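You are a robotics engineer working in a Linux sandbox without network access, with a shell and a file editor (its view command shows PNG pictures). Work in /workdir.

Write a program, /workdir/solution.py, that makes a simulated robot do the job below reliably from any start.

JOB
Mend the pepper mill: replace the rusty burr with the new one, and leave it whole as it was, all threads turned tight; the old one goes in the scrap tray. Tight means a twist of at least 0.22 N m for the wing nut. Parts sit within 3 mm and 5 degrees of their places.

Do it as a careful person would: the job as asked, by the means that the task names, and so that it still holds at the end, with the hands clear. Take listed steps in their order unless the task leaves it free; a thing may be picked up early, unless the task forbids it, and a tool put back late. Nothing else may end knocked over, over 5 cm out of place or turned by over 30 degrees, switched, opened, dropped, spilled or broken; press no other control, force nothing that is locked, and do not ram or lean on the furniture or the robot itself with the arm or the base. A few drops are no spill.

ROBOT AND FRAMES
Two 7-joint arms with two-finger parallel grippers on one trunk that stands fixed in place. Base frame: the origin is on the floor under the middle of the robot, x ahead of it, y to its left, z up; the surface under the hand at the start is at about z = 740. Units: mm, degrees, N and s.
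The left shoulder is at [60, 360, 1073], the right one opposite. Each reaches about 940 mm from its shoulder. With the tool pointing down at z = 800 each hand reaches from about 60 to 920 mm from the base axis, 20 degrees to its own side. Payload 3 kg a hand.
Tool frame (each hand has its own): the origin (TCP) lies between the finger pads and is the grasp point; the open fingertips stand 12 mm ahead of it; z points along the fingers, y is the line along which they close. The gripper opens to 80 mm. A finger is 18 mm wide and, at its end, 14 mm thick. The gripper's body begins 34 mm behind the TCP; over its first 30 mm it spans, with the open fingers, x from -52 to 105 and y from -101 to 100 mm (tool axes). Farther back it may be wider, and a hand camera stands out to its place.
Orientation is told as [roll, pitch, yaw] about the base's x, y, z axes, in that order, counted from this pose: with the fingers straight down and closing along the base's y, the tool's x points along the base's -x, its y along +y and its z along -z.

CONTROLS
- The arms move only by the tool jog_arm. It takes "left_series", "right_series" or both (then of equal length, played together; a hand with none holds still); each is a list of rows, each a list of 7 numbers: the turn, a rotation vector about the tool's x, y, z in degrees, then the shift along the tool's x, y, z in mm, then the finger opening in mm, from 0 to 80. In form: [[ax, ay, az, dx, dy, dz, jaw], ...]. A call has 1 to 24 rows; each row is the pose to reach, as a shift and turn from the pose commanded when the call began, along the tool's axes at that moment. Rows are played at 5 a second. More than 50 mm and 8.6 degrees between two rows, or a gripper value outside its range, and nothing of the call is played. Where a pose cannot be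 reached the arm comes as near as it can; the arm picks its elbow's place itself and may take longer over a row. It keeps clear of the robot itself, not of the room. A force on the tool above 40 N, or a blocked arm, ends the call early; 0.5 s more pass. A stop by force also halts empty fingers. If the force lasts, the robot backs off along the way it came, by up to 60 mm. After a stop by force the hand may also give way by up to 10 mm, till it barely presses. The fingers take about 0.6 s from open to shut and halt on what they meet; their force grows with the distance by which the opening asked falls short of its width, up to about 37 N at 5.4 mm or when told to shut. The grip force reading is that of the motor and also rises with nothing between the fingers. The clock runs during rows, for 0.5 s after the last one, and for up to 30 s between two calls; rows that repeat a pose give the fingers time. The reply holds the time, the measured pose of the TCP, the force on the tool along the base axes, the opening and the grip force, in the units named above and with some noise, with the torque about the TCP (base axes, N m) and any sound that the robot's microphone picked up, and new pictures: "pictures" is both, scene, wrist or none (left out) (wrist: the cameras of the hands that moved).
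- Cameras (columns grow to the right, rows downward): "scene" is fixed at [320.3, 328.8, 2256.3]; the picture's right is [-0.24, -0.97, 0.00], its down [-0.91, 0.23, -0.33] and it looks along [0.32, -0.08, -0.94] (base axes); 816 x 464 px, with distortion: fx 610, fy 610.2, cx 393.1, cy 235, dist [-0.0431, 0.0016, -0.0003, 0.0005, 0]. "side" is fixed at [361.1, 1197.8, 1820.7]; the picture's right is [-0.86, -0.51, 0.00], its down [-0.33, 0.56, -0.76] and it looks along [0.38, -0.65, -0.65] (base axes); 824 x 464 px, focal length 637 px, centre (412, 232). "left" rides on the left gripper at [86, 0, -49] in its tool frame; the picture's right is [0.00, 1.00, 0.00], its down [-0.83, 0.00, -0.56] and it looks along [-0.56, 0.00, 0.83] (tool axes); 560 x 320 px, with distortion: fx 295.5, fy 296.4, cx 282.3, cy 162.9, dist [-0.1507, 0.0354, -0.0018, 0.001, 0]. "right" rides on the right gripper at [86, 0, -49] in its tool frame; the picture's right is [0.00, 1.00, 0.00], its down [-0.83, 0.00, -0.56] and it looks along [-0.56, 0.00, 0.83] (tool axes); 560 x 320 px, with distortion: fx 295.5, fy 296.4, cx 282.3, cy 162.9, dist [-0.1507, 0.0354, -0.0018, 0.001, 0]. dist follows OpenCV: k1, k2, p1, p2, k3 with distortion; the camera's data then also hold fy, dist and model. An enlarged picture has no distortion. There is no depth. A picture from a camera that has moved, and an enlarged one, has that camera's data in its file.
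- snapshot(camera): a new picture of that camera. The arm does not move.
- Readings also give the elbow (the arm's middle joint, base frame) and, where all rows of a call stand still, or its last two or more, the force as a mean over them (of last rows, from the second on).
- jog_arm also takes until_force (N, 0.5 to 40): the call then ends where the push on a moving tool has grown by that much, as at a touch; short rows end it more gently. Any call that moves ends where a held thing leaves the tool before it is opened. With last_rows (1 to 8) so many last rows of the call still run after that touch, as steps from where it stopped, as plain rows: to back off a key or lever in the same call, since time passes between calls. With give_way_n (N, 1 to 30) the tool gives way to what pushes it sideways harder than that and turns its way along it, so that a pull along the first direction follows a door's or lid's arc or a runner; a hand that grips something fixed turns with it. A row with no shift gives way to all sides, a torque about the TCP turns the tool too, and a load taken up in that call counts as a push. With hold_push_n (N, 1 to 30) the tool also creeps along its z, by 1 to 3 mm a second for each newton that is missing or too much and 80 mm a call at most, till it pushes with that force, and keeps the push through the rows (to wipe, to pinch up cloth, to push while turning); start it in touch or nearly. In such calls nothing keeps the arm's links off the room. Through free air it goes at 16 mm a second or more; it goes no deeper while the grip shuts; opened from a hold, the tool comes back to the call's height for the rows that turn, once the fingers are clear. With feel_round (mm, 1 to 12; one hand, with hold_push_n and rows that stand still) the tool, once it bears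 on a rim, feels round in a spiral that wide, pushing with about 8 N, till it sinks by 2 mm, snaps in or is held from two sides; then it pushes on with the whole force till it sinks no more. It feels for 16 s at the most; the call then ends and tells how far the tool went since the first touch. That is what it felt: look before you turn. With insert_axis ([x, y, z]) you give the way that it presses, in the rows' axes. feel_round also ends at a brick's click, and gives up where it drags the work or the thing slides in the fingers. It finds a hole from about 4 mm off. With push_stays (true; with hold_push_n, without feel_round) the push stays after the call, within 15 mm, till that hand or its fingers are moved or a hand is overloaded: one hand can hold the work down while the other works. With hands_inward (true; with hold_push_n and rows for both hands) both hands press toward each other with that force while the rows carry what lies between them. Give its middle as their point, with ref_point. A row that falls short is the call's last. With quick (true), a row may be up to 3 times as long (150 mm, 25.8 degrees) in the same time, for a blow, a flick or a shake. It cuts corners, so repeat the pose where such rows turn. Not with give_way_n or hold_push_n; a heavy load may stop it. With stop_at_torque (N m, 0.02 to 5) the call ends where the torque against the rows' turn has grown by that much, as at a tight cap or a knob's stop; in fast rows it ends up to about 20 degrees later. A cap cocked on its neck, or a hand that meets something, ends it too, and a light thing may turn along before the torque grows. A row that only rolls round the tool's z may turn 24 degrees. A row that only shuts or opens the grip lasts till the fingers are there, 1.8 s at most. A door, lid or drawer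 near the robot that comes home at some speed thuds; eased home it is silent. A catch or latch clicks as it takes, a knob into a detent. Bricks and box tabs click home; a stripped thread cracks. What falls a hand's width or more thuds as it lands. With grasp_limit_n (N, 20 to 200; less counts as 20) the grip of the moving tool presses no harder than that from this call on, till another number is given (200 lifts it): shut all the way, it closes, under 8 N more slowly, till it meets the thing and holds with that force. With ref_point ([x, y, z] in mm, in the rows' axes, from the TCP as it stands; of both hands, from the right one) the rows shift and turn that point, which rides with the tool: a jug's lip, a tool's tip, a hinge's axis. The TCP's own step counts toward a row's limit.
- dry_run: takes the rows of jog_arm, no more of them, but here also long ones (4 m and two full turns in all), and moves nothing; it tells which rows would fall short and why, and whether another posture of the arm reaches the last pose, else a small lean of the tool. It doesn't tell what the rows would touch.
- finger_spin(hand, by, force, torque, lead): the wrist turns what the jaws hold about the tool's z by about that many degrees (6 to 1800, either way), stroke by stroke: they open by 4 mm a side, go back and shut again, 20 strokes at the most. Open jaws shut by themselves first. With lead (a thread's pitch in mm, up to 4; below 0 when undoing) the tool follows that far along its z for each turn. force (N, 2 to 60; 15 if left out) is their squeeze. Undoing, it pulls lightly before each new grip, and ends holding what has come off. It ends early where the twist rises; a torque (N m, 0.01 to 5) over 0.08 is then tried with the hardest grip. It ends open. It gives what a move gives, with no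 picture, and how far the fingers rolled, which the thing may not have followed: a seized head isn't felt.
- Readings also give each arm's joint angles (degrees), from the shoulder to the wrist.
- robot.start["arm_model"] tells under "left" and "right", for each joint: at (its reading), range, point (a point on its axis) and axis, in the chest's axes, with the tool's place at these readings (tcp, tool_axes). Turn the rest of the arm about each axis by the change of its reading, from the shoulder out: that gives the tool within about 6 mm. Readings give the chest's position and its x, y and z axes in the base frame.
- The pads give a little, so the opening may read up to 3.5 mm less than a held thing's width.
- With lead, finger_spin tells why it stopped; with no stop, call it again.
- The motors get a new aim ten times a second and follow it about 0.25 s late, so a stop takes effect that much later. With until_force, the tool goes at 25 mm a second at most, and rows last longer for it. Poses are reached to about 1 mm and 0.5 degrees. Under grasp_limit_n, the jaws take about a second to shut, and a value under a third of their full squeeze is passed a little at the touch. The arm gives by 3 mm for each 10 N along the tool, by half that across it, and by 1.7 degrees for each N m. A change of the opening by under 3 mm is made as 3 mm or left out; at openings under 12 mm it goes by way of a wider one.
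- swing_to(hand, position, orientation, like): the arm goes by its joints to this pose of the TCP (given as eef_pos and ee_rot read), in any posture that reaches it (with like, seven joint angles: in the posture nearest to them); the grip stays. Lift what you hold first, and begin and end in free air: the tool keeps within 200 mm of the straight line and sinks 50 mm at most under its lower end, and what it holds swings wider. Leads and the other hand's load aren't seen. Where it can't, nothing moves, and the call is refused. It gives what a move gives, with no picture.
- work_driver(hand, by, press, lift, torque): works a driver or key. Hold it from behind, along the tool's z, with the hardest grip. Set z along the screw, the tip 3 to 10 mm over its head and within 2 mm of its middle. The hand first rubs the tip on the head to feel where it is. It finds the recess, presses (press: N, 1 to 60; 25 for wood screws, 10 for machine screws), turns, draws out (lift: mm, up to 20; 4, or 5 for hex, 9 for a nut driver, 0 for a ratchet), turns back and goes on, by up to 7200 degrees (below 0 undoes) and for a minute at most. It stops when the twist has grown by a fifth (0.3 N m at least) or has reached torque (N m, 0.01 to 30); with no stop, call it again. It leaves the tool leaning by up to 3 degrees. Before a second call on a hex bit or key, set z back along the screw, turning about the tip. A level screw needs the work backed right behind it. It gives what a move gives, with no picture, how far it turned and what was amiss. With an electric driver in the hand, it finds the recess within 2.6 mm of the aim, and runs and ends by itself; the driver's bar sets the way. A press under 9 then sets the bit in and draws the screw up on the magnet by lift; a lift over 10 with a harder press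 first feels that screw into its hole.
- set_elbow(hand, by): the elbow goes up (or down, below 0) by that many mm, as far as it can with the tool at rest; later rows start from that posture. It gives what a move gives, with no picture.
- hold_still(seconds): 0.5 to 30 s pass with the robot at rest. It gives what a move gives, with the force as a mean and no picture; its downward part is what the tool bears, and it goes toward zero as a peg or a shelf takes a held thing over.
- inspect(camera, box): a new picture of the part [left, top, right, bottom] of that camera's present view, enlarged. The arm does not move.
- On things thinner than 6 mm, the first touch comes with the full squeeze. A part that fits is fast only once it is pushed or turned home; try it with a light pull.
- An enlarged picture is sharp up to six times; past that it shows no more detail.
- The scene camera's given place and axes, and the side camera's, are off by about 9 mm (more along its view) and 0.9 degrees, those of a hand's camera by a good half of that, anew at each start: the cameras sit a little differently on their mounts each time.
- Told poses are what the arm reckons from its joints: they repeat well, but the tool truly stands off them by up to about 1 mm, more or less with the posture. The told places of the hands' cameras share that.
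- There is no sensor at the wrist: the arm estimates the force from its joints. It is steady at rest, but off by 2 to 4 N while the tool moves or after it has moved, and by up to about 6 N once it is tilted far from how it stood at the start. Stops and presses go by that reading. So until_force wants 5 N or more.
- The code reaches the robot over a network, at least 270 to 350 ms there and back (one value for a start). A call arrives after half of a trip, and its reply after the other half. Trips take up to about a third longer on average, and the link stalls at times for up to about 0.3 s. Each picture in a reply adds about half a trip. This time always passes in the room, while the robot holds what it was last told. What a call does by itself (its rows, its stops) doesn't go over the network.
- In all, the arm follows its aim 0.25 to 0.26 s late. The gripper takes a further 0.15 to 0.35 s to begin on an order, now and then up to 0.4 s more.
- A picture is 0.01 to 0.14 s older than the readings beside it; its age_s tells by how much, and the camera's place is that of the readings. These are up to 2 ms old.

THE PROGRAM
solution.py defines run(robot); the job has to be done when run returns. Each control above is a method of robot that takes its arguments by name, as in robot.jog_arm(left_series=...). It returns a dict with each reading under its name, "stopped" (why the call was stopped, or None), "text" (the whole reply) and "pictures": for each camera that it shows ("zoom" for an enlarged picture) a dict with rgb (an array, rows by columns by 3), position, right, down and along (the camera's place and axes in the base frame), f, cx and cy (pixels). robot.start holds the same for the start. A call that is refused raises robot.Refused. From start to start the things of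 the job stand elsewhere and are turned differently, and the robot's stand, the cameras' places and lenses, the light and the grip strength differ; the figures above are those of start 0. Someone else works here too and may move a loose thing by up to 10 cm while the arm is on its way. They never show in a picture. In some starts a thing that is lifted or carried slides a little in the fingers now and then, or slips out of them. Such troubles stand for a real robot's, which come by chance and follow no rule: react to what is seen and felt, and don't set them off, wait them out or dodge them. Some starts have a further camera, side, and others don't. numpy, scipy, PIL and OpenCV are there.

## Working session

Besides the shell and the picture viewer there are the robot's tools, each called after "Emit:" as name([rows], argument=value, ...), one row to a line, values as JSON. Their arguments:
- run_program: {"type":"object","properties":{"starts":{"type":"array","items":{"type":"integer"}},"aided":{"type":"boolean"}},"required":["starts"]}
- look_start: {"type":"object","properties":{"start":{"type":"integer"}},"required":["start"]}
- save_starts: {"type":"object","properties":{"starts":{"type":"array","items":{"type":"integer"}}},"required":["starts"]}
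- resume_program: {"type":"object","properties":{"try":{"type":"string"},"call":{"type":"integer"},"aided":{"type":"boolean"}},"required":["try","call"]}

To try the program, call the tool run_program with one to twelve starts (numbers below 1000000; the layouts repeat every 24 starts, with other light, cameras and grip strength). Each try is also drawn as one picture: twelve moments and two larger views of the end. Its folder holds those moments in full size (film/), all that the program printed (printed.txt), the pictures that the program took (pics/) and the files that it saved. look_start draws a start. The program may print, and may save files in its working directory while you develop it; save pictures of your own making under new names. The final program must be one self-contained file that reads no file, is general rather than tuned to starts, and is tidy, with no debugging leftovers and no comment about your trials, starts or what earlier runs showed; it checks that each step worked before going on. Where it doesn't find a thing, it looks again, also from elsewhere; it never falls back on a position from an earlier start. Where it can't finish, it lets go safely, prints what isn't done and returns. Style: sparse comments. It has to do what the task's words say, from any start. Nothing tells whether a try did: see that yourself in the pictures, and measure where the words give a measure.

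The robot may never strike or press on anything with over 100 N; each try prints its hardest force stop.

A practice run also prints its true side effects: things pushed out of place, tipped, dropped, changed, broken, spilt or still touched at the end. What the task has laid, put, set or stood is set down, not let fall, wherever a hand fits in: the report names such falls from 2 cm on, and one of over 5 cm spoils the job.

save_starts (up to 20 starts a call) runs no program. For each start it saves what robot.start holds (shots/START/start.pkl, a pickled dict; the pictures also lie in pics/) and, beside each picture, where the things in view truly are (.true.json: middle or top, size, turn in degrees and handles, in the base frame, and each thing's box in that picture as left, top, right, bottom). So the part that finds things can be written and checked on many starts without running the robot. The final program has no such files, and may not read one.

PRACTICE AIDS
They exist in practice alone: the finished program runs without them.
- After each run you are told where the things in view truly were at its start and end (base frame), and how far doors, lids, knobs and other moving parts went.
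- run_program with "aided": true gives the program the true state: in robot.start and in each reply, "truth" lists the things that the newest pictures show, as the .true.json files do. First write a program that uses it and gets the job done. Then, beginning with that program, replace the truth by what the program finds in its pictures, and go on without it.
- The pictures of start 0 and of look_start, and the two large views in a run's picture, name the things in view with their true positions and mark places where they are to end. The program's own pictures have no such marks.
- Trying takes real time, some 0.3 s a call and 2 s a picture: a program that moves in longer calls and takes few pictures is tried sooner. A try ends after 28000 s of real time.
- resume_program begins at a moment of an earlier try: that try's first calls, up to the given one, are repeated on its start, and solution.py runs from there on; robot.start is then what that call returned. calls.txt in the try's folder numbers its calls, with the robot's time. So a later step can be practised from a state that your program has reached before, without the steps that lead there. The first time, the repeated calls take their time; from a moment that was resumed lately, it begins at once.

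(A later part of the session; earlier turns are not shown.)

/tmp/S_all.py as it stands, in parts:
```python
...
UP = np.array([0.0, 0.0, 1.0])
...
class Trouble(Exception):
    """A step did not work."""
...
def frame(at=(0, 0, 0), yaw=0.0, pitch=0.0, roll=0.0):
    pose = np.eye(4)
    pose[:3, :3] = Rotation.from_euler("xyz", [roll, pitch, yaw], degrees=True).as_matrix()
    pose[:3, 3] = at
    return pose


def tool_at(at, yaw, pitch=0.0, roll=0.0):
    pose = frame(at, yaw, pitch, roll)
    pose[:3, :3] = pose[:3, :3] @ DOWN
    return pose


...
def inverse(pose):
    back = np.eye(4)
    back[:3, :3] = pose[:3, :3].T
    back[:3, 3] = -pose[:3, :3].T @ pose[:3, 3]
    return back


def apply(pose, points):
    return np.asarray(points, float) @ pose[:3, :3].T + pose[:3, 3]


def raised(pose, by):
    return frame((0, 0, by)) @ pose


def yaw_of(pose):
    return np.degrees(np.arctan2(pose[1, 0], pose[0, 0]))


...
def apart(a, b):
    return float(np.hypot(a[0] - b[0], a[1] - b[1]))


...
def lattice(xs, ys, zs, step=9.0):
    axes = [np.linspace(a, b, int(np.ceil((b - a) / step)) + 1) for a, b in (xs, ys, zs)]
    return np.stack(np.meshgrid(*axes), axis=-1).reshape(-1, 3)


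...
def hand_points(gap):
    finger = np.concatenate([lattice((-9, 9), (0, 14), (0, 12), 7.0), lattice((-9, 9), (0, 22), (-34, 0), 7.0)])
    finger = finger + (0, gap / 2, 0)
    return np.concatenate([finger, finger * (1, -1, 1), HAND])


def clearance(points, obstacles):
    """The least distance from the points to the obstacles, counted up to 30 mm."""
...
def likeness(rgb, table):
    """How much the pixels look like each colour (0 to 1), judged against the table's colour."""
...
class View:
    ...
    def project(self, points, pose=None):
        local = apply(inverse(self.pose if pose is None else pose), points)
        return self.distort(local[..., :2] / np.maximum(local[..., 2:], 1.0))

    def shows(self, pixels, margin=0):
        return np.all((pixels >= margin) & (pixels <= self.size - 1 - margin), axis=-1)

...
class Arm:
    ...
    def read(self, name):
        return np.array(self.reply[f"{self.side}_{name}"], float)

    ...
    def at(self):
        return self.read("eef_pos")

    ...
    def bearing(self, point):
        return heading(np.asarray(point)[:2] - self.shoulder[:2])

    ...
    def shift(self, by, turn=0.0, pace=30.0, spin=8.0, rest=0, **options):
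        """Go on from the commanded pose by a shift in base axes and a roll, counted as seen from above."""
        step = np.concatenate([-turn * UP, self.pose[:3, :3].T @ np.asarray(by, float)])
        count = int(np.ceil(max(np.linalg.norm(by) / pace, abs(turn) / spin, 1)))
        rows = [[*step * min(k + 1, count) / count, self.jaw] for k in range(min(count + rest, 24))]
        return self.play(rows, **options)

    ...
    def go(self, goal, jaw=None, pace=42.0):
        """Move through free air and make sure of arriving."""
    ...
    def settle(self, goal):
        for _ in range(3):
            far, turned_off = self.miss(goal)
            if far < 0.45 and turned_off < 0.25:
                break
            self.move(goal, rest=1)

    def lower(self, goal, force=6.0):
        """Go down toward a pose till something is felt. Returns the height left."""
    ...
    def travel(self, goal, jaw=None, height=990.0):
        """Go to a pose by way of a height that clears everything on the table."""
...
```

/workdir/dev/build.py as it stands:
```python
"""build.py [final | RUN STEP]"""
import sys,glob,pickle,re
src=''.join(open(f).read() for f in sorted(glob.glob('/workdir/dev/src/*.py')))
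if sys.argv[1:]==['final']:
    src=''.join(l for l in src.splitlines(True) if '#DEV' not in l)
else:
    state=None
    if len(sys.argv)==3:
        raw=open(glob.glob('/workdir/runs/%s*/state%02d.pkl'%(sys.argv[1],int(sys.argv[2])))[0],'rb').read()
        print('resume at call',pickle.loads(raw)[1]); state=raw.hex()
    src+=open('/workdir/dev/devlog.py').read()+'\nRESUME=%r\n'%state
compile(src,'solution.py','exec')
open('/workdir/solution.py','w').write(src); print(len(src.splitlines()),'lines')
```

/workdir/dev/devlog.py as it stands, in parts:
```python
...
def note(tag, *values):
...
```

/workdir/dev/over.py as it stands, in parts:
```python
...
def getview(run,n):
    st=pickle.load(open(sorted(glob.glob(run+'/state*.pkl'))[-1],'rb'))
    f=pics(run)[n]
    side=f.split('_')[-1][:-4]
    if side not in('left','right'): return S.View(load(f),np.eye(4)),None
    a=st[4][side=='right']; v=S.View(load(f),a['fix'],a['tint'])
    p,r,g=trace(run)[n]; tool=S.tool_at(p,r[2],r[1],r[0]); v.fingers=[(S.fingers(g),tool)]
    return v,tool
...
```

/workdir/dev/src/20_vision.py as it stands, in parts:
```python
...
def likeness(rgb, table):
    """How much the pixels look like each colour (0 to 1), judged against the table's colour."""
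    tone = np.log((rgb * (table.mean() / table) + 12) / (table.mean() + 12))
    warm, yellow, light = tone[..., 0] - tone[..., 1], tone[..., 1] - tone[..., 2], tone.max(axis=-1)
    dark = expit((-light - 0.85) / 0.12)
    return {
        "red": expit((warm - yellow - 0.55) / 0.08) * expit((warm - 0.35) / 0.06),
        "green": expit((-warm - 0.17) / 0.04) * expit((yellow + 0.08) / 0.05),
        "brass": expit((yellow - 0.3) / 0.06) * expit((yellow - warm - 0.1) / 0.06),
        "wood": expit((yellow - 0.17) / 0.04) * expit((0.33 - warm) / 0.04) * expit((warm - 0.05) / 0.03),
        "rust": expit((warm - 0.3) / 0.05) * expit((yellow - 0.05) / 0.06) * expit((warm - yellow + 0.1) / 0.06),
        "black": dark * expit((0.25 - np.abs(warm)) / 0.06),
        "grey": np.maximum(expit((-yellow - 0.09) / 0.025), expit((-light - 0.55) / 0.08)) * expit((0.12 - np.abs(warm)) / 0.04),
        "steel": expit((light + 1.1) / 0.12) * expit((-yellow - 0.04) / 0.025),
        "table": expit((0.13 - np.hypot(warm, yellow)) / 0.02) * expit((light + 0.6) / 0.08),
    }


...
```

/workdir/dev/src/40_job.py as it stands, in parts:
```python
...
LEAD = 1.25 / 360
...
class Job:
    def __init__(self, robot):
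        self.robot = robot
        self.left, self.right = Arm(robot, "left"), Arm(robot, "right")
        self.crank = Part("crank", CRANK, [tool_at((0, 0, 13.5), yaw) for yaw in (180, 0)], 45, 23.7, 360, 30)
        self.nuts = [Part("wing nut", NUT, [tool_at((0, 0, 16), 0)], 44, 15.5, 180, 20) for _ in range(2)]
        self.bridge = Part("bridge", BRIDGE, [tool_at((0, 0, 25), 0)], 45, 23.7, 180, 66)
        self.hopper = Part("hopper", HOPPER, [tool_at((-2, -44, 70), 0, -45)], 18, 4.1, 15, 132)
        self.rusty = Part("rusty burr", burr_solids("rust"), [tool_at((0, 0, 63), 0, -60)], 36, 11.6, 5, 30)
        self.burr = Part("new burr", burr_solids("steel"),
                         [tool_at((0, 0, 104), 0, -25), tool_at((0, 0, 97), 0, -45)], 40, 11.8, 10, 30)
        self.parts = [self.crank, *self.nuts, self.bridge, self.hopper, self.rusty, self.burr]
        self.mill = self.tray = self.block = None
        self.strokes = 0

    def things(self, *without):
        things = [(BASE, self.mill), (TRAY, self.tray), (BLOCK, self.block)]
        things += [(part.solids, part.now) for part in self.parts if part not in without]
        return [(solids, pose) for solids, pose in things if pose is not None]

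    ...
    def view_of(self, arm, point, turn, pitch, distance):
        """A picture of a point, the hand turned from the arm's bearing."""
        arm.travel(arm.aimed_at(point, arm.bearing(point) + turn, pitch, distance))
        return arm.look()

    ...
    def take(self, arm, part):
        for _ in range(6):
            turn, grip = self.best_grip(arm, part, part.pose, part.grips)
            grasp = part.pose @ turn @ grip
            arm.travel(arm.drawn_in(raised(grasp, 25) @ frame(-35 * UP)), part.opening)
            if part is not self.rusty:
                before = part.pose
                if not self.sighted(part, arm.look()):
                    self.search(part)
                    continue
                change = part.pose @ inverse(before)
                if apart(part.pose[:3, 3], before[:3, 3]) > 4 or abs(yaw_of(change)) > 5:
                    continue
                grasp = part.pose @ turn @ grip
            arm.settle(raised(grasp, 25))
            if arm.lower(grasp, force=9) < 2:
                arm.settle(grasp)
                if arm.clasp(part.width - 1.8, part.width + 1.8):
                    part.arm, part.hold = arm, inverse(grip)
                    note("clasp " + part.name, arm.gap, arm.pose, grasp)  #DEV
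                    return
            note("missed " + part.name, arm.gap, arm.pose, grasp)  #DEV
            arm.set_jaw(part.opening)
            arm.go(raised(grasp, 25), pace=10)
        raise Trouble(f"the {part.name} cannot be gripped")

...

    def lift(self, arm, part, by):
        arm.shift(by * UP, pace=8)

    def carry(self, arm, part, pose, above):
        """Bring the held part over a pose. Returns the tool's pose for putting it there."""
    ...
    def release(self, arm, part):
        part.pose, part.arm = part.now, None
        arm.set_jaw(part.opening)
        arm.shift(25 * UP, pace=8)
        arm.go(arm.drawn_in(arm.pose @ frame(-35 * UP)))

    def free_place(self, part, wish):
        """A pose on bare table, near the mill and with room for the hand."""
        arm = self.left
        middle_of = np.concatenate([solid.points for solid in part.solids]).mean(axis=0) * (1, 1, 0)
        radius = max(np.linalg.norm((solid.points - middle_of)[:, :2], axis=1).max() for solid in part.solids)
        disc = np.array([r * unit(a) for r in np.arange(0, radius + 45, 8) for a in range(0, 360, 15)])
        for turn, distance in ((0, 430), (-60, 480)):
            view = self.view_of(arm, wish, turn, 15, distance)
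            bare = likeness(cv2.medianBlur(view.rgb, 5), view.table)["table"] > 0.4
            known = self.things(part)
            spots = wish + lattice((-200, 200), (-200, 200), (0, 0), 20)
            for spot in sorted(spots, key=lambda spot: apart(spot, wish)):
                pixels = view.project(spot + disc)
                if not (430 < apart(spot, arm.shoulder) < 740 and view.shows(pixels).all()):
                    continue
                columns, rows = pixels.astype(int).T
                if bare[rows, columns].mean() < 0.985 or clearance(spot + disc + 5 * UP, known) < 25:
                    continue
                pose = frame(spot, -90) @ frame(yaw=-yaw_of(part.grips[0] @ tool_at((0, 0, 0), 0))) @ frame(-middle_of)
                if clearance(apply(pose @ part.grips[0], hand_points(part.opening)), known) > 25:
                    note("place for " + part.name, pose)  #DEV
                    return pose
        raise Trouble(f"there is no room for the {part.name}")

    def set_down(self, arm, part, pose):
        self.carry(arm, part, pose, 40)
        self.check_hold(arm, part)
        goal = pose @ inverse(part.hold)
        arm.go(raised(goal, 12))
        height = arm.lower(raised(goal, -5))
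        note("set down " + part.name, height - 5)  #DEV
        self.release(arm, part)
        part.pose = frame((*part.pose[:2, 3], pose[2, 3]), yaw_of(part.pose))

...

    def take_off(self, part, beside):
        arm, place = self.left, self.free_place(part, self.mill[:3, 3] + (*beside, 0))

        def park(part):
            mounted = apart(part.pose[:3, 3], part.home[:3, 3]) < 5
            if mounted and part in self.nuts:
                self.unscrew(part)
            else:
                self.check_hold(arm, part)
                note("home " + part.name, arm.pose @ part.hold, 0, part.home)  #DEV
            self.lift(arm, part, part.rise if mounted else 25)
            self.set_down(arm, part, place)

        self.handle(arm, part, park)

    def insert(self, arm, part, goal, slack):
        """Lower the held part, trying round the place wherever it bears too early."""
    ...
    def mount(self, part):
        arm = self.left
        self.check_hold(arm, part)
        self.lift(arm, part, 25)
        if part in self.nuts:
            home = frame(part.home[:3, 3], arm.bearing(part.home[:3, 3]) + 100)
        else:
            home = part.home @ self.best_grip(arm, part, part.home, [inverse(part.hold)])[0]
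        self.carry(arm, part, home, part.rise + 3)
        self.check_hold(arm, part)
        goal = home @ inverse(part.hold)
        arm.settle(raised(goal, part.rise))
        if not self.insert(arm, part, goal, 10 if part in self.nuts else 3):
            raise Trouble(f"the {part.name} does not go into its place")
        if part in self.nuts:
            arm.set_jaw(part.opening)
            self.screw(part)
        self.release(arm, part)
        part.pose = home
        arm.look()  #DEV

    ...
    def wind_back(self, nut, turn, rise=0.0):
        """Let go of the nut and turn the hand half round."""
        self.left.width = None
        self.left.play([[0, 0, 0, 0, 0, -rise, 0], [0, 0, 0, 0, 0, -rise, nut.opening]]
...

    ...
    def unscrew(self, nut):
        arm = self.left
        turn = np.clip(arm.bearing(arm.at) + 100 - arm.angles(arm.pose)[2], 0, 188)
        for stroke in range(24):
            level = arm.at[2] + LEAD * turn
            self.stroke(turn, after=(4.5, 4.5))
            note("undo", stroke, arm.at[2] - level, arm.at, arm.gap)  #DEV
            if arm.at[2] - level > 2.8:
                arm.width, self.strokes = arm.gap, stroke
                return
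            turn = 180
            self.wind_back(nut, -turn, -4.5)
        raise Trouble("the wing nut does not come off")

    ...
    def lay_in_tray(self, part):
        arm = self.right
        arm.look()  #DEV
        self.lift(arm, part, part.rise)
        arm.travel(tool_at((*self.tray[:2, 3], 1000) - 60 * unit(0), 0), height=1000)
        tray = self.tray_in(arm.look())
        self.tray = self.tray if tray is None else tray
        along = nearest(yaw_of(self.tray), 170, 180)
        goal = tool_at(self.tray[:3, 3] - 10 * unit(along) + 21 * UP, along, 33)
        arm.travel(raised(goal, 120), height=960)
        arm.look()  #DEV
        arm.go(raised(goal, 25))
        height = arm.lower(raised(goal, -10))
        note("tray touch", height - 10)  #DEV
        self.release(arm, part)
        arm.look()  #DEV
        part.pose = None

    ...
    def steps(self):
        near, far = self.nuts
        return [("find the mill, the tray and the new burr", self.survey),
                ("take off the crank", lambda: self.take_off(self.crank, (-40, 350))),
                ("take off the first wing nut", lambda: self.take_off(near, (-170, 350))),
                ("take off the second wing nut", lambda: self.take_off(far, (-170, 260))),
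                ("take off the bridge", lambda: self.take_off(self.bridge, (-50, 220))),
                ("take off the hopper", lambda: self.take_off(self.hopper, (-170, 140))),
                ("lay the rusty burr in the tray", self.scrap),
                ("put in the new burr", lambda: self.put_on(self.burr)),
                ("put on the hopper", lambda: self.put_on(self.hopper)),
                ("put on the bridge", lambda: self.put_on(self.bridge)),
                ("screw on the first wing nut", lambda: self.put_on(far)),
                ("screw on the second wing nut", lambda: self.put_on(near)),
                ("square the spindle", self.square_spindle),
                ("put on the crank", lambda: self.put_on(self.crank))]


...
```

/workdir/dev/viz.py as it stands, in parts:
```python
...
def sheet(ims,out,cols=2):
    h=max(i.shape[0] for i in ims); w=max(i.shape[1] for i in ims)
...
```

```bash
cd /workdir; cat runs/025_start0/log.txt | grep -v "undo [1-9] "; python dev/over.py 025 'place|bridge'
```

```text
  27    0.0 ===== 1 take off the crank
  30   62.4       truth burr (716.0, -80.0, 813.0) -107.00 0 (745.0, 881.0)
  30   62.4       truth green hopper (800.0, 120.0, 840.0) -90.00 0 (808.0, 872.0)
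  30   62.4       truth red bridge (800.0, 120.0, 883.0) -90.00 0 (872.0, 894.0)
  30   62.4       truth crank (833.0, 101.0, 927.0) -30.00 3 (908.0, 947.0)
  30   62.4       truth wing nut (800.0, 180.0, 892.0) -90.00 0 (882.0, 903.0)
  30   62.4       truth wing nut (800.0, 60.0, 892.0) -90.00 0 (882.0, 903.0)
  30   62.4       truth rusty burr (800.0, 120.0, 861.0) -90.00 0 (793.0, 929.0)
  30   62.4 place for crank [759.7 418.0 740.8 | 0.0 0.0 90.0]
  33   71.4       truth spindle block (716.0, -80.0, 750.0) -107.00 0 (740.0, 760.0)
  33   71.4       truth spindle block (950.0, -60.0, 750.0) -90.00 0 (740.0, 760.0)
  33   71.4       truth scrap tray (820.0, -195.0, 754.0) -90.00 0 (740.0, 768.0)
  33   71.4 sighted crank [799.0 119.9 911.8 | 0.0 0.0 -29.9] 0.94 [799.7 119.5 911.8 | 0.0 0.0 -30.0]
  41   84.0 clasp crank 23.70 T[798.4 119.7 924.6 | -0.1 -0.1 150.3] T[799.0 119.9 925.3 | 0.0 0.0 150.1]
  42   85.0       truth crank (833.0, 100.0, 927.0) -29.00 3 (908.0, 947.0)
  42   85.0       truth rusty burr (800.0, 120.0, 861.0) -89.00 0 (793.0, 929.0)
  42   85.0 hold crank T[1.5 0.3 11.7 | 0.2 2.8 180.0] 0.80 T[0.0 0.0 13.5 | 0.0 0.0 180.0] hold
  42   85.0 home crank [799.6 118.7 912.9 | -0.1 2.9 -29.7] 0 [799.7 119.5 911.8 | 0.0 0.0 -30.0]
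  46   93.9       truth crank (759.0, 455.0, 797.0) 90.00 0 (779.0, 814.0)
  46   93.9 hold crank T[1.0 0.0 11.5 | 0.0 3.0 179.5] 0.99 T[1.5 0.3 11.7 | 0.2 2.8 180.0] hold
  49   99.3 set down crank 0.32
  52  103.6 ===== 2 take off the first wing nut
  55  110.3       truth crank (760.0, 456.0, 757.0) 90.00 0 (740.0, 774.0)
  55  110.3 place for wing nut [629.7 449.5 740.8 | 0.0 0.0 -90.0]
  58  116.5 sighted wing nut [799.8 180.0 882.8 | 0.0 0.0 -90.3] 0.68 [799.7 179.5 882.8 | 0.0 0.0 -90.3]
  66  129.5 clasp wing nut 15.50 T[800.0 180.4 898.8 | 0.0 -0.3 -90.6] T[799.8 180.0 898.8 | 0.0 0.0 -90.3]
  67  132.5 undo 0 -0.21 [799.7 179.4 899.2] 15.50
  87  200.7 undo 10 -0.23 [799.7 178.9 905.8] 15.20
  89  207.6 undo 11 0.08 [799.7 179.3 906. ] 15.20
  91  214.5 undo 12 4.27 [800.2 180.5 911.1] 15.50
  95  223.7 STOP stopped in row 12 (left hand): the held thing left the tool; the commanded pose is now the measured one
  95  223.7 SOUND 0.0, 1.0]]
heard: thud
stopped in row 12 (left hand): the held thing left the tool; the commanded pose is now the measured one
  96  225.3 SLIPPED wing nut [638.3 435.6 946.6 | 0.3 0.0 -81.6]
  97  225.3       truth wing nut (648.0, 422.0, 750.0) -68.00 0 (740.0, 761.0)
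 101  233.1 search wing nut [647.7 421.1 740.8 | 0.0 0.0 114.5] 0.92 0.66
 104  239.5 sighted wing nut [647.4 422.0 740.8 | 0.0 0.0 -68.2] 0.97 [647.7 421.1 740.8 | 0.0 0.0 -65.5]
 112  252.2 clasp wing nut 15.50 T[647.5 422.3 756.7 | -0.2 -0.2 -68.4] T[647.4 422.0 756.8 | 0.0 0.0 -68.2]
 113  253.3       truth wing nut (648.0, 422.0, 751.0) -68.00 0 (740.0, 761.0)
 113  253.3 hold wing nut T[0.4 0.1 15.8 | -0.0 -0.3 0.1] 0.86 T[0.0 0.0 16.0 | 0.0 0.0 0.0] hold
 113  253.3 home wing nut [647.4 422.6 740.9 | -0.2 -0.5 -68.5] 0 [799.7 179.5 882.8 | 0.0 0.0 -90.3]
 118  261.7       truth wing nut (630.0, 449.0, 790.0) -89.00 1 (780.0, 801.0)
 118  261.7       truth wing nut (800.0, 60.0, 892.0) -90.00 0 (882.0, 903.0)
 118  261.7 hold wing nut T[0.5 0.2 15.6 | -0.1 -0.1 0.2] 0.88 T[0.4 0.1 15.8 | -0.0 -0.3 0.1] hold
 121  266.8 set down wing nut 2.64
 124  271.2 ===== 3 take off the second wing nut
 127  277.8       truth wing nut (630.0, 449.0, 750.0) -84.00 0 (740.0, 761.0)
 127  277.8 place for wing nut [629.7 339.5 740.8 | 0.0 0.0 -90.0]
 130  283.6 sighted wing nut [799.6 60.0 882.8 | 0.0 0.0 -90.9] 0.60 [799.6 59.5 882.8 | 0.0 0.0 -90.2]
 138  296.3 clasp wing nut 15.20 T[799.7 59.8 899.1 | 0.3 -0.1 -91.2] T[799.6 60.0 898.8 | 0.0 0.0 -90.9]
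 139  299.4 undo 0 0.01 [799.6  60.1 899.7] 15.20
 159  367.7 undo 10 0.38 [799.9  60.4 905.5] 15.50
 161  374.4 undo 11 -0.12 [799.9  60.  905.8] 15.50
 163  381.3 undo 12 4.28 [799.8  59.6 911.2] 15.50
 169  393.4       truth wing nut (630.0, 340.0, 790.0) -90.00 1 (779.0, 801.0)
 169  393.4 hold wing nut T[0.4 -0.0 16.0 | 0.0 -0.2 0.4] 0.98 T[0.0 0.0 16.0 | 0.0 0.0 0.0] hold
 171  396.1 SLIPPED wing nut [629.6 339.1 752.8 | -0.0 -0.3 -89.8]
 172  396.1       truth wing nut (630.0, 340.0, 751.0) -90.00 1 (740.0, 762.0)
 176  405.4       truth wing nut (630.0, 340.0, 750.0) -90.00 0 (740.0, 761.0)
 176  405.4 search wing nut [629.7 339.4 740.8 | 0.0 0.0 89.9] 0.93 0.65
 179  412.3       truth wing nut (630.0, 449.0, 750.0) -84.00 0 (740.0, 761.0)
 179  412.3 sighted wing nut [629.7 339.3 740.8 | 0.0 0.0 -89.7] 0.95 [629.7 339.4 740.8 | 0.0 0.0 -90.1]
 187  425.0 clasp wing nut 15.50 T[629.6 339.4 756.8 | 0.0 0.0 90.5] T[629.7 339.3 756.8 | 0.0 0.0 90.3]
 188  426.1       truth wing nut (630.0, 340.0, 751.0) -90.00 0 (740.0, 761.0)
 188  426.1 hold wing nut T[0.1 0.0 16.0 | 0.0 -0.3 0.2] 0.98 T[0.0 0.0 16.0 | 0.0 0.0 0.0] hold
 188  426.1 home wing nut [629.6 339.3 740.9 | -0.0 -0.3 90.3] 0 [799.6 59.5 882.8 | 0.0 0.0 -90.2]
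 194  439.8       truth wing nut (629.0, 339.0, 789.0) 88.00 1 (778.0, 799.0)
 194  439.8 hold wing nut T[-0.2 0.1 17.8 | -0.0 0.4 0.6] 0.91 T[0.1 0.0 16.0 | 0.0 -0.3 0.2] hold
 197  444.9 set down wing nut 0.42
 200  449.3 ===== 4 take off the bridge
 203  455.9       truth wing nut (630.0, 340.0, 750.0) 88.00 0 (740.0, 761.0)
 205  459.8       truth wing nut (630.0, 449.0, 750.0) -84.00 0 (740.0, 761.0)
 205  459.8 place for bridge [589.7 179.5 740.8 | 0.0 0.0 -90.0]
 208  465.2 sighted bridge [799.6 118.9 872.8 | 0.0 0.0 -90.1] 0.97 [799.7 119.5 872.8 | 0.0 0.0 -90.1]
 216  477.9 clasp bridge 23.70 T[799.8 119.3 898.1 | -0.2 0.0 -90.2] T[799.6 118.9 897.8 | 0.0 0.0 -90.1]
 217  479.0 hold bridge T[-0.8 0.2 24.6 | -0.1 -0.4 -0.2] 0.93 T[0.0 0.0 25.0 | 0.0 0.0 0.0] hold
 217  479.0 home bridge [799.9 118.5 873.5 | -0.1 -0.4 -90.0] 0 [799.7 119.5 872.8 | 0.0 0.0 -90.1]
 222  488.2       truth red bridge (590.0, 181.0, 788.0) -89.00 1 (776.0, 800.0)
 222  488.2 hold bridge T[-0.7 0.1 26.6 | -0.1 -0.2 -0.7] 0.85 T[-0.8 0.2 24.6 | -0.1 -0.4 -0.2] hold
 225  493.5 set down bridge 0.86
 228  497.8 ===== 5 take off the hopper
 231  504.1       truth red bridge (590.0, 181.0, 751.0) -90.00 0 (740.0, 762.0)
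```

View /tmp/m1.png

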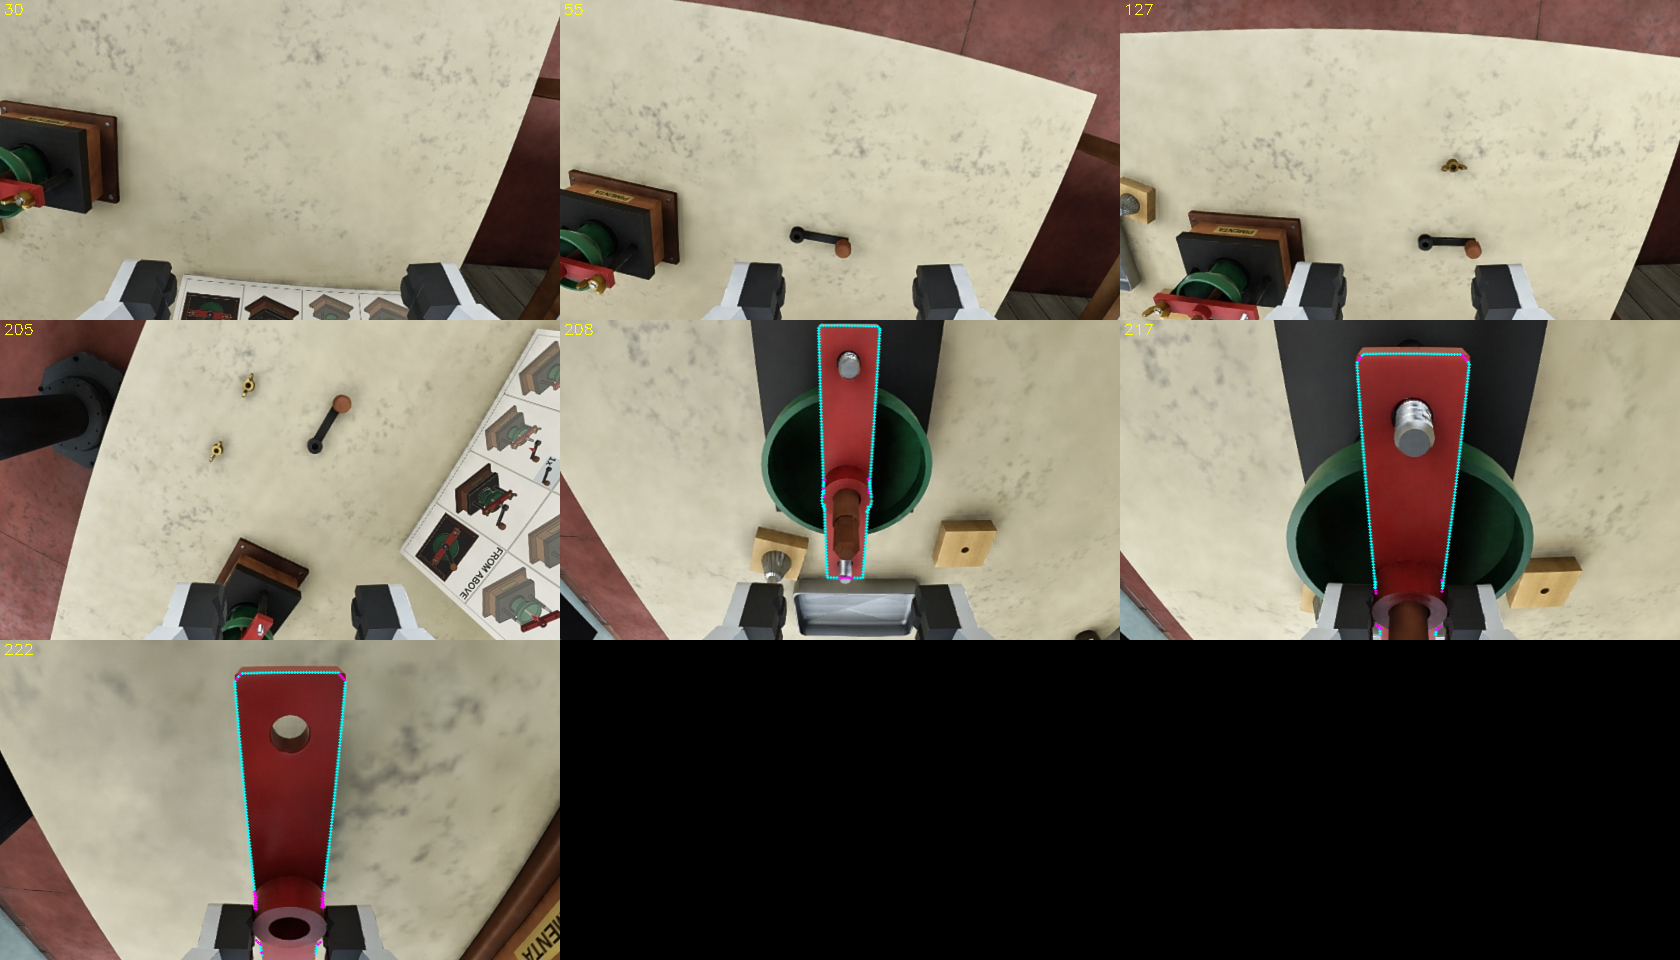

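```bash
cd /workdir; awk '$1>=91 && $1<=96 || $1>=117&&$1<=122 || $1>=163 && $1<=173 || $1>=188&&$1<=198' runs/025_start0/trace.txt | cut -c1-200; python - <<'E'
import sys; sys.path.insert(0,'dev')
from over import *
run='runs/025_start0'; ims=[]
for n in (217,222):
    v,_=getview(run,n); c=v.rgb[10:130,210:370]; ims.append(cv2.resize(c.astype(np.uint8),None,fx=4,fy=4,interpolation=cv2.INTER_CUBIC))
    print(v.rgb[20:42:2,290].astype(int).tolist(), S.likeness(v.rgb[20:42:2,290],v.table)['red'].round(1))
for n in (113,118,169,194):
    v,_=getview(run,n); c=v.rgb[200:320,210:370]; ims.append(cv2.resize(c.astype(np.uint8),None,fx=4,fy=4,interpolation=cv2.INTER_CUBIC))
sheet(ims,'/tmp/m1.png',2)
E
```

```text
91 214.5 jog_arm l [800.2, 180.5, 911.1] [-0.2, 0.2, 86.3] F[0.6, -0.6, 0.1] T[0.25, -0.04, 0.07] gap 15.5 
92 216.0 jog_arm l [799.8, 180.3, 931.5] [-0.2, 0.2, 86.2] F[-0.3, 1.0, -2.2] T[-0.06, 0.0, -0.15] gap 15.5 
93 217.2 jog_arm l [800.2, 180.6, 961.7] [-0.2, 0.2, 86.2] F[1.6, -0.3, -1.2] T[0.02, 0.13, -0.03] gap 15.5 
94 220.6 jog_arm l [713.7, 314.3, 962.2] [-0.2, 0.2, -1.6] F[1.0, -1.1, -0.7] T[0.18, 0.2, -0.08] gap 15.5 
95 223.7 jog_arm l [638.2, 435.7, 962.6] [0.3, 0.0, -81.6] F[0.0, 0.0, -0.6] T[0.38, 0.03, 0.09] gap 0.0 stopped in row 12 (left hand): the held thing left the tool; the commanded pose is now the meas
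96 225.3 hold_still l [638.2, 435.6, 962.6] [0.3, 0.0, -81.6] F[-1.1, 0.6, -0.2] T[0.27, -0.02, -0.01] gap 0.0 
117 260.6 jog_arm l [629.9, 449.0, 797.1] [0.3, 0.4, -90.3] F[0.5, -0.3, -0.8] T[0.12, 0.02, 0.04] gap 15.5 
118 261.7 jog_arm l [629.6, 449.1, 796.5] [0.2, 0.4, -90.3] F[0.3, -0.3, -0.1] T[0.12, 0.0, -0.01] gap 15.5 
119 263.0 jog_arm l [629.6, 449.1, 768.2] [-0.1, 0.4, -89.9] F[0.5, 1.3, -0.9] T[-0.17, -0.06, 0.18] gap 14.8 
120 265.2 jog_arm l [629.1, 449.6, 759.0] [-0.2, 0.3, -89.8] F[0.0, 0.9, 1.0] T[-0.09, -0.08, 0.07] gap 14.8 stopped in row 7 (left hand): the force on the tool changed by as much as was asked; the co
121 266.8 jog_arm l [629.1, 449.5, 759.0] [-0.3, -0.2, -89.8] F[-0.5, 0.2, 0.2] T[-0.01, -0.18, 0.15] gap 14.8 stopped in row 4 (left hand): the force on the tool changed by as much as was asked; the 
122 268.4 jog_arm l [629.2, 449.5, 758.9] [-0.3, -0.2, -89.8] F[-0.1, 0.4, -0.5] T[-0.01, -0.18, 0.14] gap 43.7 
163 381.3 jog_arm l [799.8, 59.6, 911.2] [-0.3, 0.1, 78.1] F[1.1, 0.4, -0.8] T[-0.03, 0.03, -0.01] gap 15.5 
164 382.9 jog_arm l [800.2, 59.9, 931.3] [-0.3, 0.1, 78.1] F[0.9, -0.4, -0.7] T[-0.05, 0.14, 0.07] gap 15.5 
165 384.0 jog_arm l [798.0, 60.6, 961.4] [-0.2, 0.1, 78.1] F[0.6, 0.0, -1.1] T[0.0, 0.09, 0.1] gap 15.5 
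166 387.2 jog_arm l [713.9, 200.0, 962.0] [-0.1, 0.2, -5.7] F[1.3, 0.2, 0.0] T[-0.06, 0.23, 0.0] gap 15.5 
167 390.5 jog_arm l [630.5, 340.2, 962.2] [0.2, -0.2, -90.1] F[0.9, -0.8, -1.0] T[0.18, 0.13, 0.05] gap 15.5 
168 392.3 jog_arm l [629.7, 339.9, 796.7] [0.1, 0.4, -90.4] F[-0.1, 0.5, -0.5] T[-0.06, -0.06, 0.21] gap 15.5 
169 393.4 jog_arm l [629.7, 340.0, 796.5] [0.0, 0.4, -90.4] F[0.0, 0.4, -0.7] T[-0.05, -0.05, 0.19] gap 15.5 
170 394.6 jog_arm l [630.2, 339.2, 769.5] [0.1, -0.1, -89.4] F[0.7, 0.0, 0.4] T[-0.07, 0.03, -0.02] gap 15.2 
171 396.1 jog_arm l [629.6, 338.7, 768.8] [0.0, -0.1, -89.4] F[0.6, 0.5, 0.3] T[0.05, 0.13, 0.13] gap 2.6 stopped in row 3 (left hand): the force on the tool changed by as much as was asked; the comma
172 396.1 snapshot l None None FNone TNone gap None 
173 398.8 jog_arm l [629.7, 338.6, 768.8] [0.0, -0.1, -89.4] F[0.9, 0.4, -0.2] T[0.05, 0.13, 0.13] gap 44.4 
188 426.1 jog_arm l [629.6, 339.4, 756.9] [0.0, 0.0, 90.5] F[-0.4, 0.8, -0.5] T[0.03, -0.03, 0.03] gap 15.5 
189 427.9 jog_arm l [629.9, 339.6, 781.4] [0.0, 0.0, 90.5] F[0.4, -0.2, -1.1] T[0.13, 0.08, -0.03] gap 15.5 
190 429.9 jog_arm l [630.2, 338.7, 962.0] [0.2, -0.1, 90.4] F[0.2, 0.4, -2.6] T[0.05, -0.09, 0.01] gap 15.5 
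191 433.4 jog_arm l [630.5, 339.0, 961.8] [0.1, 0.0, 0.6] F[0.3, -0.5, -0.2] T[0.24, 0.07, 0.25] gap 15.5 
192 436.9 jog_arm l [629.3, 339.8, 961.6] [0.1, 0.1, -89.9] F[0.2, 0.3, -1.6] T[0.02, 0.15, 0.05] gap 15.5 
193 438.7 jog_arm l [629.2, 340.1, 797.4] [0.1, 0.6, -89.8] F[0.9, -1.4, 0.4] T[0.22, 0.11, 0.19] gap 14.8 
194 439.8 jog_arm l [629.2, 340.0, 797.4] [0.0, 0.6, -89.8] F[1.4, -1.2, 0.0] T[0.21, 0.18, 0.15] gap 14.8 
195 441.1 jog_arm l [629.7, 339.4, 770.6] [-0.1, -0.3, -89.8] F[2.3, 1.1, 0.7] T[0.0, 0.23, 0.15] gap 14.8 
196 443.3 jog_arm l [630.1, 338.9, 759.1] [-0.2, -0.3, -89.3] F[0.1, 0.4, 0.1] T[-0.05, 0.01, 0.03] gap 14.8 stopped in row 7 (left hand): the force on the tool changed by as much as was asked; the co
197 444.9 jog_arm l [630.0, 340.3, 759.0] [-0.2, -0.3, -89.2] F[0.7, -0.2, -0.8] T[-0.08, 0.06, 0.09] gap 14.8 stopped in row 4 (left hand): the force on the tool changed by as much as was asked; the 
198 446.6 jog_arm l [629.9, 340.2, 759.0] [0.3, -0.5, -89.3] F[1.4, 0.0, -1.0] T[-0.14, 0.09, 0.16] gap 44.0 
[[9, 9, 8], [12, 11, 10], [19, 16, 14], [50, 23, 17], [146, 82, 71], [156, 88, 73], [159, 88, 73], [142, 50, 41], [165, 60, 56], [160, 57, 55], [149, 50, 48]] [0.  0.  0.  0.2 0.3 0.2 0.2 1.  1.  1.  1. ]
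[[145, 143, 123], [143, 141, 120], [147, 140, 120], [133, 88, 72], [145, 78, 63], [149, 79, 66], [135, 57, 48], [112, 32, 29], [113, 38, 35], [111, 35, 34], [107, 31, 30]] [0.  0.  0.  0.  0.2 0.3 0.9 1.  1.  1.  1. ]
```

View /tmp/m1.png

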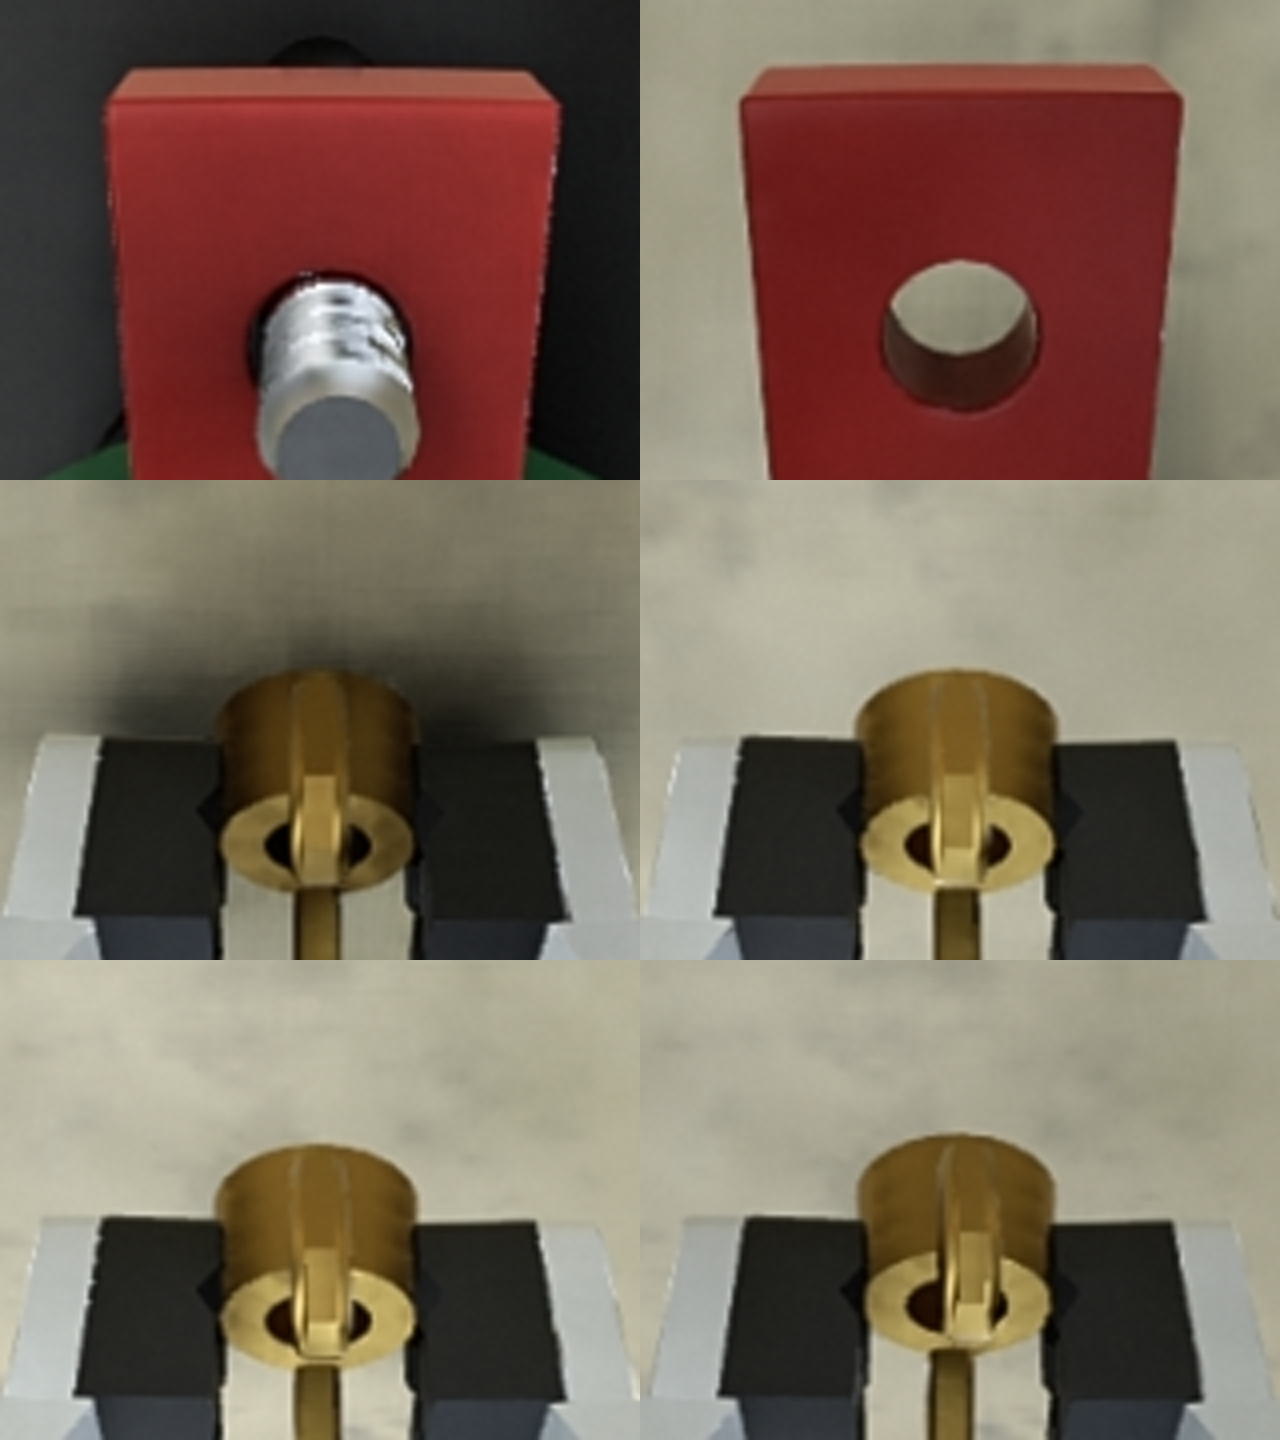

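```bash
cd /workdir; cat > dev/ed.py <<'E'
class F:
    def __init__(s,name):
        import glob
        s.p=glob.glob('/workdir/dev/src/%s*.py'%name)[0] if name[0].isdigit() else '/workdir/dev/'+name
        s.s=open(s.p).read()
    def rep(s,a,b):
        assert s.s.count(a)==1,(s.s.count(a),a)
        s.s=s.s.replace(a,b); s.save()
    def between(s,a,b,new):
        i=s.s.index(a); j=s.s.index(b,i+1) if b else len(s.s); s.s=s.s[:i]+new+s.s[j:]; s.save()
    def save(s): open(s.p,'w').write(s.s)
E
python - <<'E'
import sys; sys.path.insert(0,'dev')
from ed import F
f=F('20'); f.rep('expit((warm - yellow - 0.55) / 0.08)','expit((warm - yellow - 0.46) / 0.06)')
f=F('40')
f.between('    def free_place(','    def set_down(','''    def free_place(self, part, wish, turn):
        """A pose on bare table near the wished spot, with room for the hand at a turn from its bearing."""
        arm, known = self.left, self.things(part)
        corners = np.concatenate([solid.points for solid in part.solids])
        low, high = corners.min(axis=0) - 25, corners.max(axis=0) + 25
        ground = lattice((low[0], high[0]), (low[1], high[1]), (0, 0), 6)
        for side, distance in ((0, 430), (-60, 480)):
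            view = self.view_of(arm, wish, side, 15, distance)
            bare = likeness(cv2.medianBlur(view.rgb, 5), view.table)["table"] > 0.4
            for spot in sorted(wish + lattice((-200, 200), (-200, 200), (0, 0), 20), key=lambda spot: apart(spot, wish)):
                pose = frame(spot, arm.bearing(spot) + turn + yaw_of(inverse(part.grips[0] @ tool_at((0, 0, 0), 0))))
                pixels = view.project(apply(pose, ground))
                if not (430 < apart(spot, arm.shoulder) < 740 and view.shows(pixels).all()):
                    continue
                columns, rows = pixels.astype(int).T
                if (bare[rows, columns].mean() > 0.97 and clearance(apply(raised(pose, 5), ground), known) > 15
                        and clearance(apply(pose @ part.grips[0], hand_points(part.opening)), known) > 20):
                    note("place for " + part.name, pose)  #DEV
                    return pose
        raise Trouble(f"there is no room for the {part.name}")

''')
f.rep('''    def take_off(self, part, beside):
        arm, place = self.left, self.free_place(part, self.mill[:3, 3] + (*beside, 0))
''','''    def take_off(self, part, beside, turn):
        arm, place = self.left, self.free_place(part, self.mill[:3, 3] + (*beside, 0), turn)
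''')
f.rep('(self.crank, (-40, 350))','(self.crank, (-90, 380), -170)')
f.rep('(near, (-170, 350))','(near, (-180, 330), 70)')
f.rep('(far, (-170, 260))','(far, (-160, 245), 70)')
f.rep('(self.bridge, (-50, 220))','(self.bridge, (-40, 220), -85)')
f.rep('(self.hopper, (-170, 140))','(self.hopper, (-170, 120), -80)')
f.rep('[tool_at((0, 0, 16), 0)], 44, 15.5','[tool_at((0, 0, 13.3), 0)], 44, 16.0')
f.rep('''            grasp = part.pose @ turn @ grip
            arm.travel(''','''            if part in self.nuts and part.pose[2, 3] > part.home[2, 3] - 3:
                grip = raised(grip, 2.7)
            grasp = part.pose @ turn @ grip
            arm.travel(''')
f.rep('''            arm.settle(raised(grasp, 25))
            if arm.lower(grasp''','''            arm.go(raised(grasp, 25))
            if arm.lower(grasp''')
f.rep('''            self.wind_back(nut, -turn, -4.5)
''','''            sink = 0.6 * (stroke < 4)
            self.wind_back(nut, -turn, -4.5 - sink)
            nut.hold = frame(-sink * UP) @ nut.hold
''')
f.rep("level = arm.at[2] + LEAD * turn","level = arm.at[2] + LEAD * turn")
f.rep('''    def lift(self, arm, part, by):
        arm.shift(by * UP, pace=8)

''','')
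f.s=f.s.replace('self.lift(arm, part, part.rise if mounted else 25)','arm.shift((part.rise if mounted else 25) * UP, pace=8)').replace('self.lift(arm, part, 25)','arm.shift(25 * UP, pace=8)').replace('self.lift(arm, part, part.rise)','arm.shift(part.rise * UP, pace=8)'); f.save()
E
python dev/build.py 024 1
```

```text
resume at call 27
1164 lines
```

Emit:
resume_program(try="024_start0", call=27, aided=true)

```text
start 0: the program ran to its end; ended at 1091 s after 483 calls; force stops 0; side effects: none; picture: runs/026_start0/film.png
truly, at the start (base frame, mm): burr middle [716.0, -80.0, 813.0], turned -107.0 degrees; green hopper middle [800.0, 120.0, 840.0], turned -90.0 degrees; red bridge middle [800.0, 120.0, 883.0], turned -90.0 degrees; crank middle [833.0, 101.0, 927.0], turned -30.0 degrees; wing nut middle [800.0, 180.0, 892.0], turned -90.0 degrees; wing nut middle [800.0, 60.0, 892.0], turned -90.0 degrees; rusty burr middle [800.0, 120.0, 861.0], turned -90.0 degrees; scrap tray top [820.0, -195.0, 744.0], turned -90.0 degrees; spindle block middle [716.0, -80.0, 750.0], turned -107.0 degrees; scrap tray middle [820.0, -195.0, 754.0], turned -90.0 degrees
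truly, at the end (base frame, mm): burr middle [801.0, 120.0, 861.0], turned -91.0 degrees; green hopper middle [801.0, 120.0, 840.0], turned -78.0 degrees; red bridge middle [801.0, 119.0, 883.0], turned -90.0 degrees; crank middle [834.0, 100.0, 927.0], turned -31.0 degrees; wing nut middle [800.0, 180.0, 893.0], turned 130.0 degrees; wing nut middle [800.0, 60.0, 892.0], turned -105.0 degrees; rusty burr middle [803.0, -184.0, 757.0], turned 89.0 degrees; scrap tray top [820.0, -196.0, 744.0], turned -90.0 degrees
```

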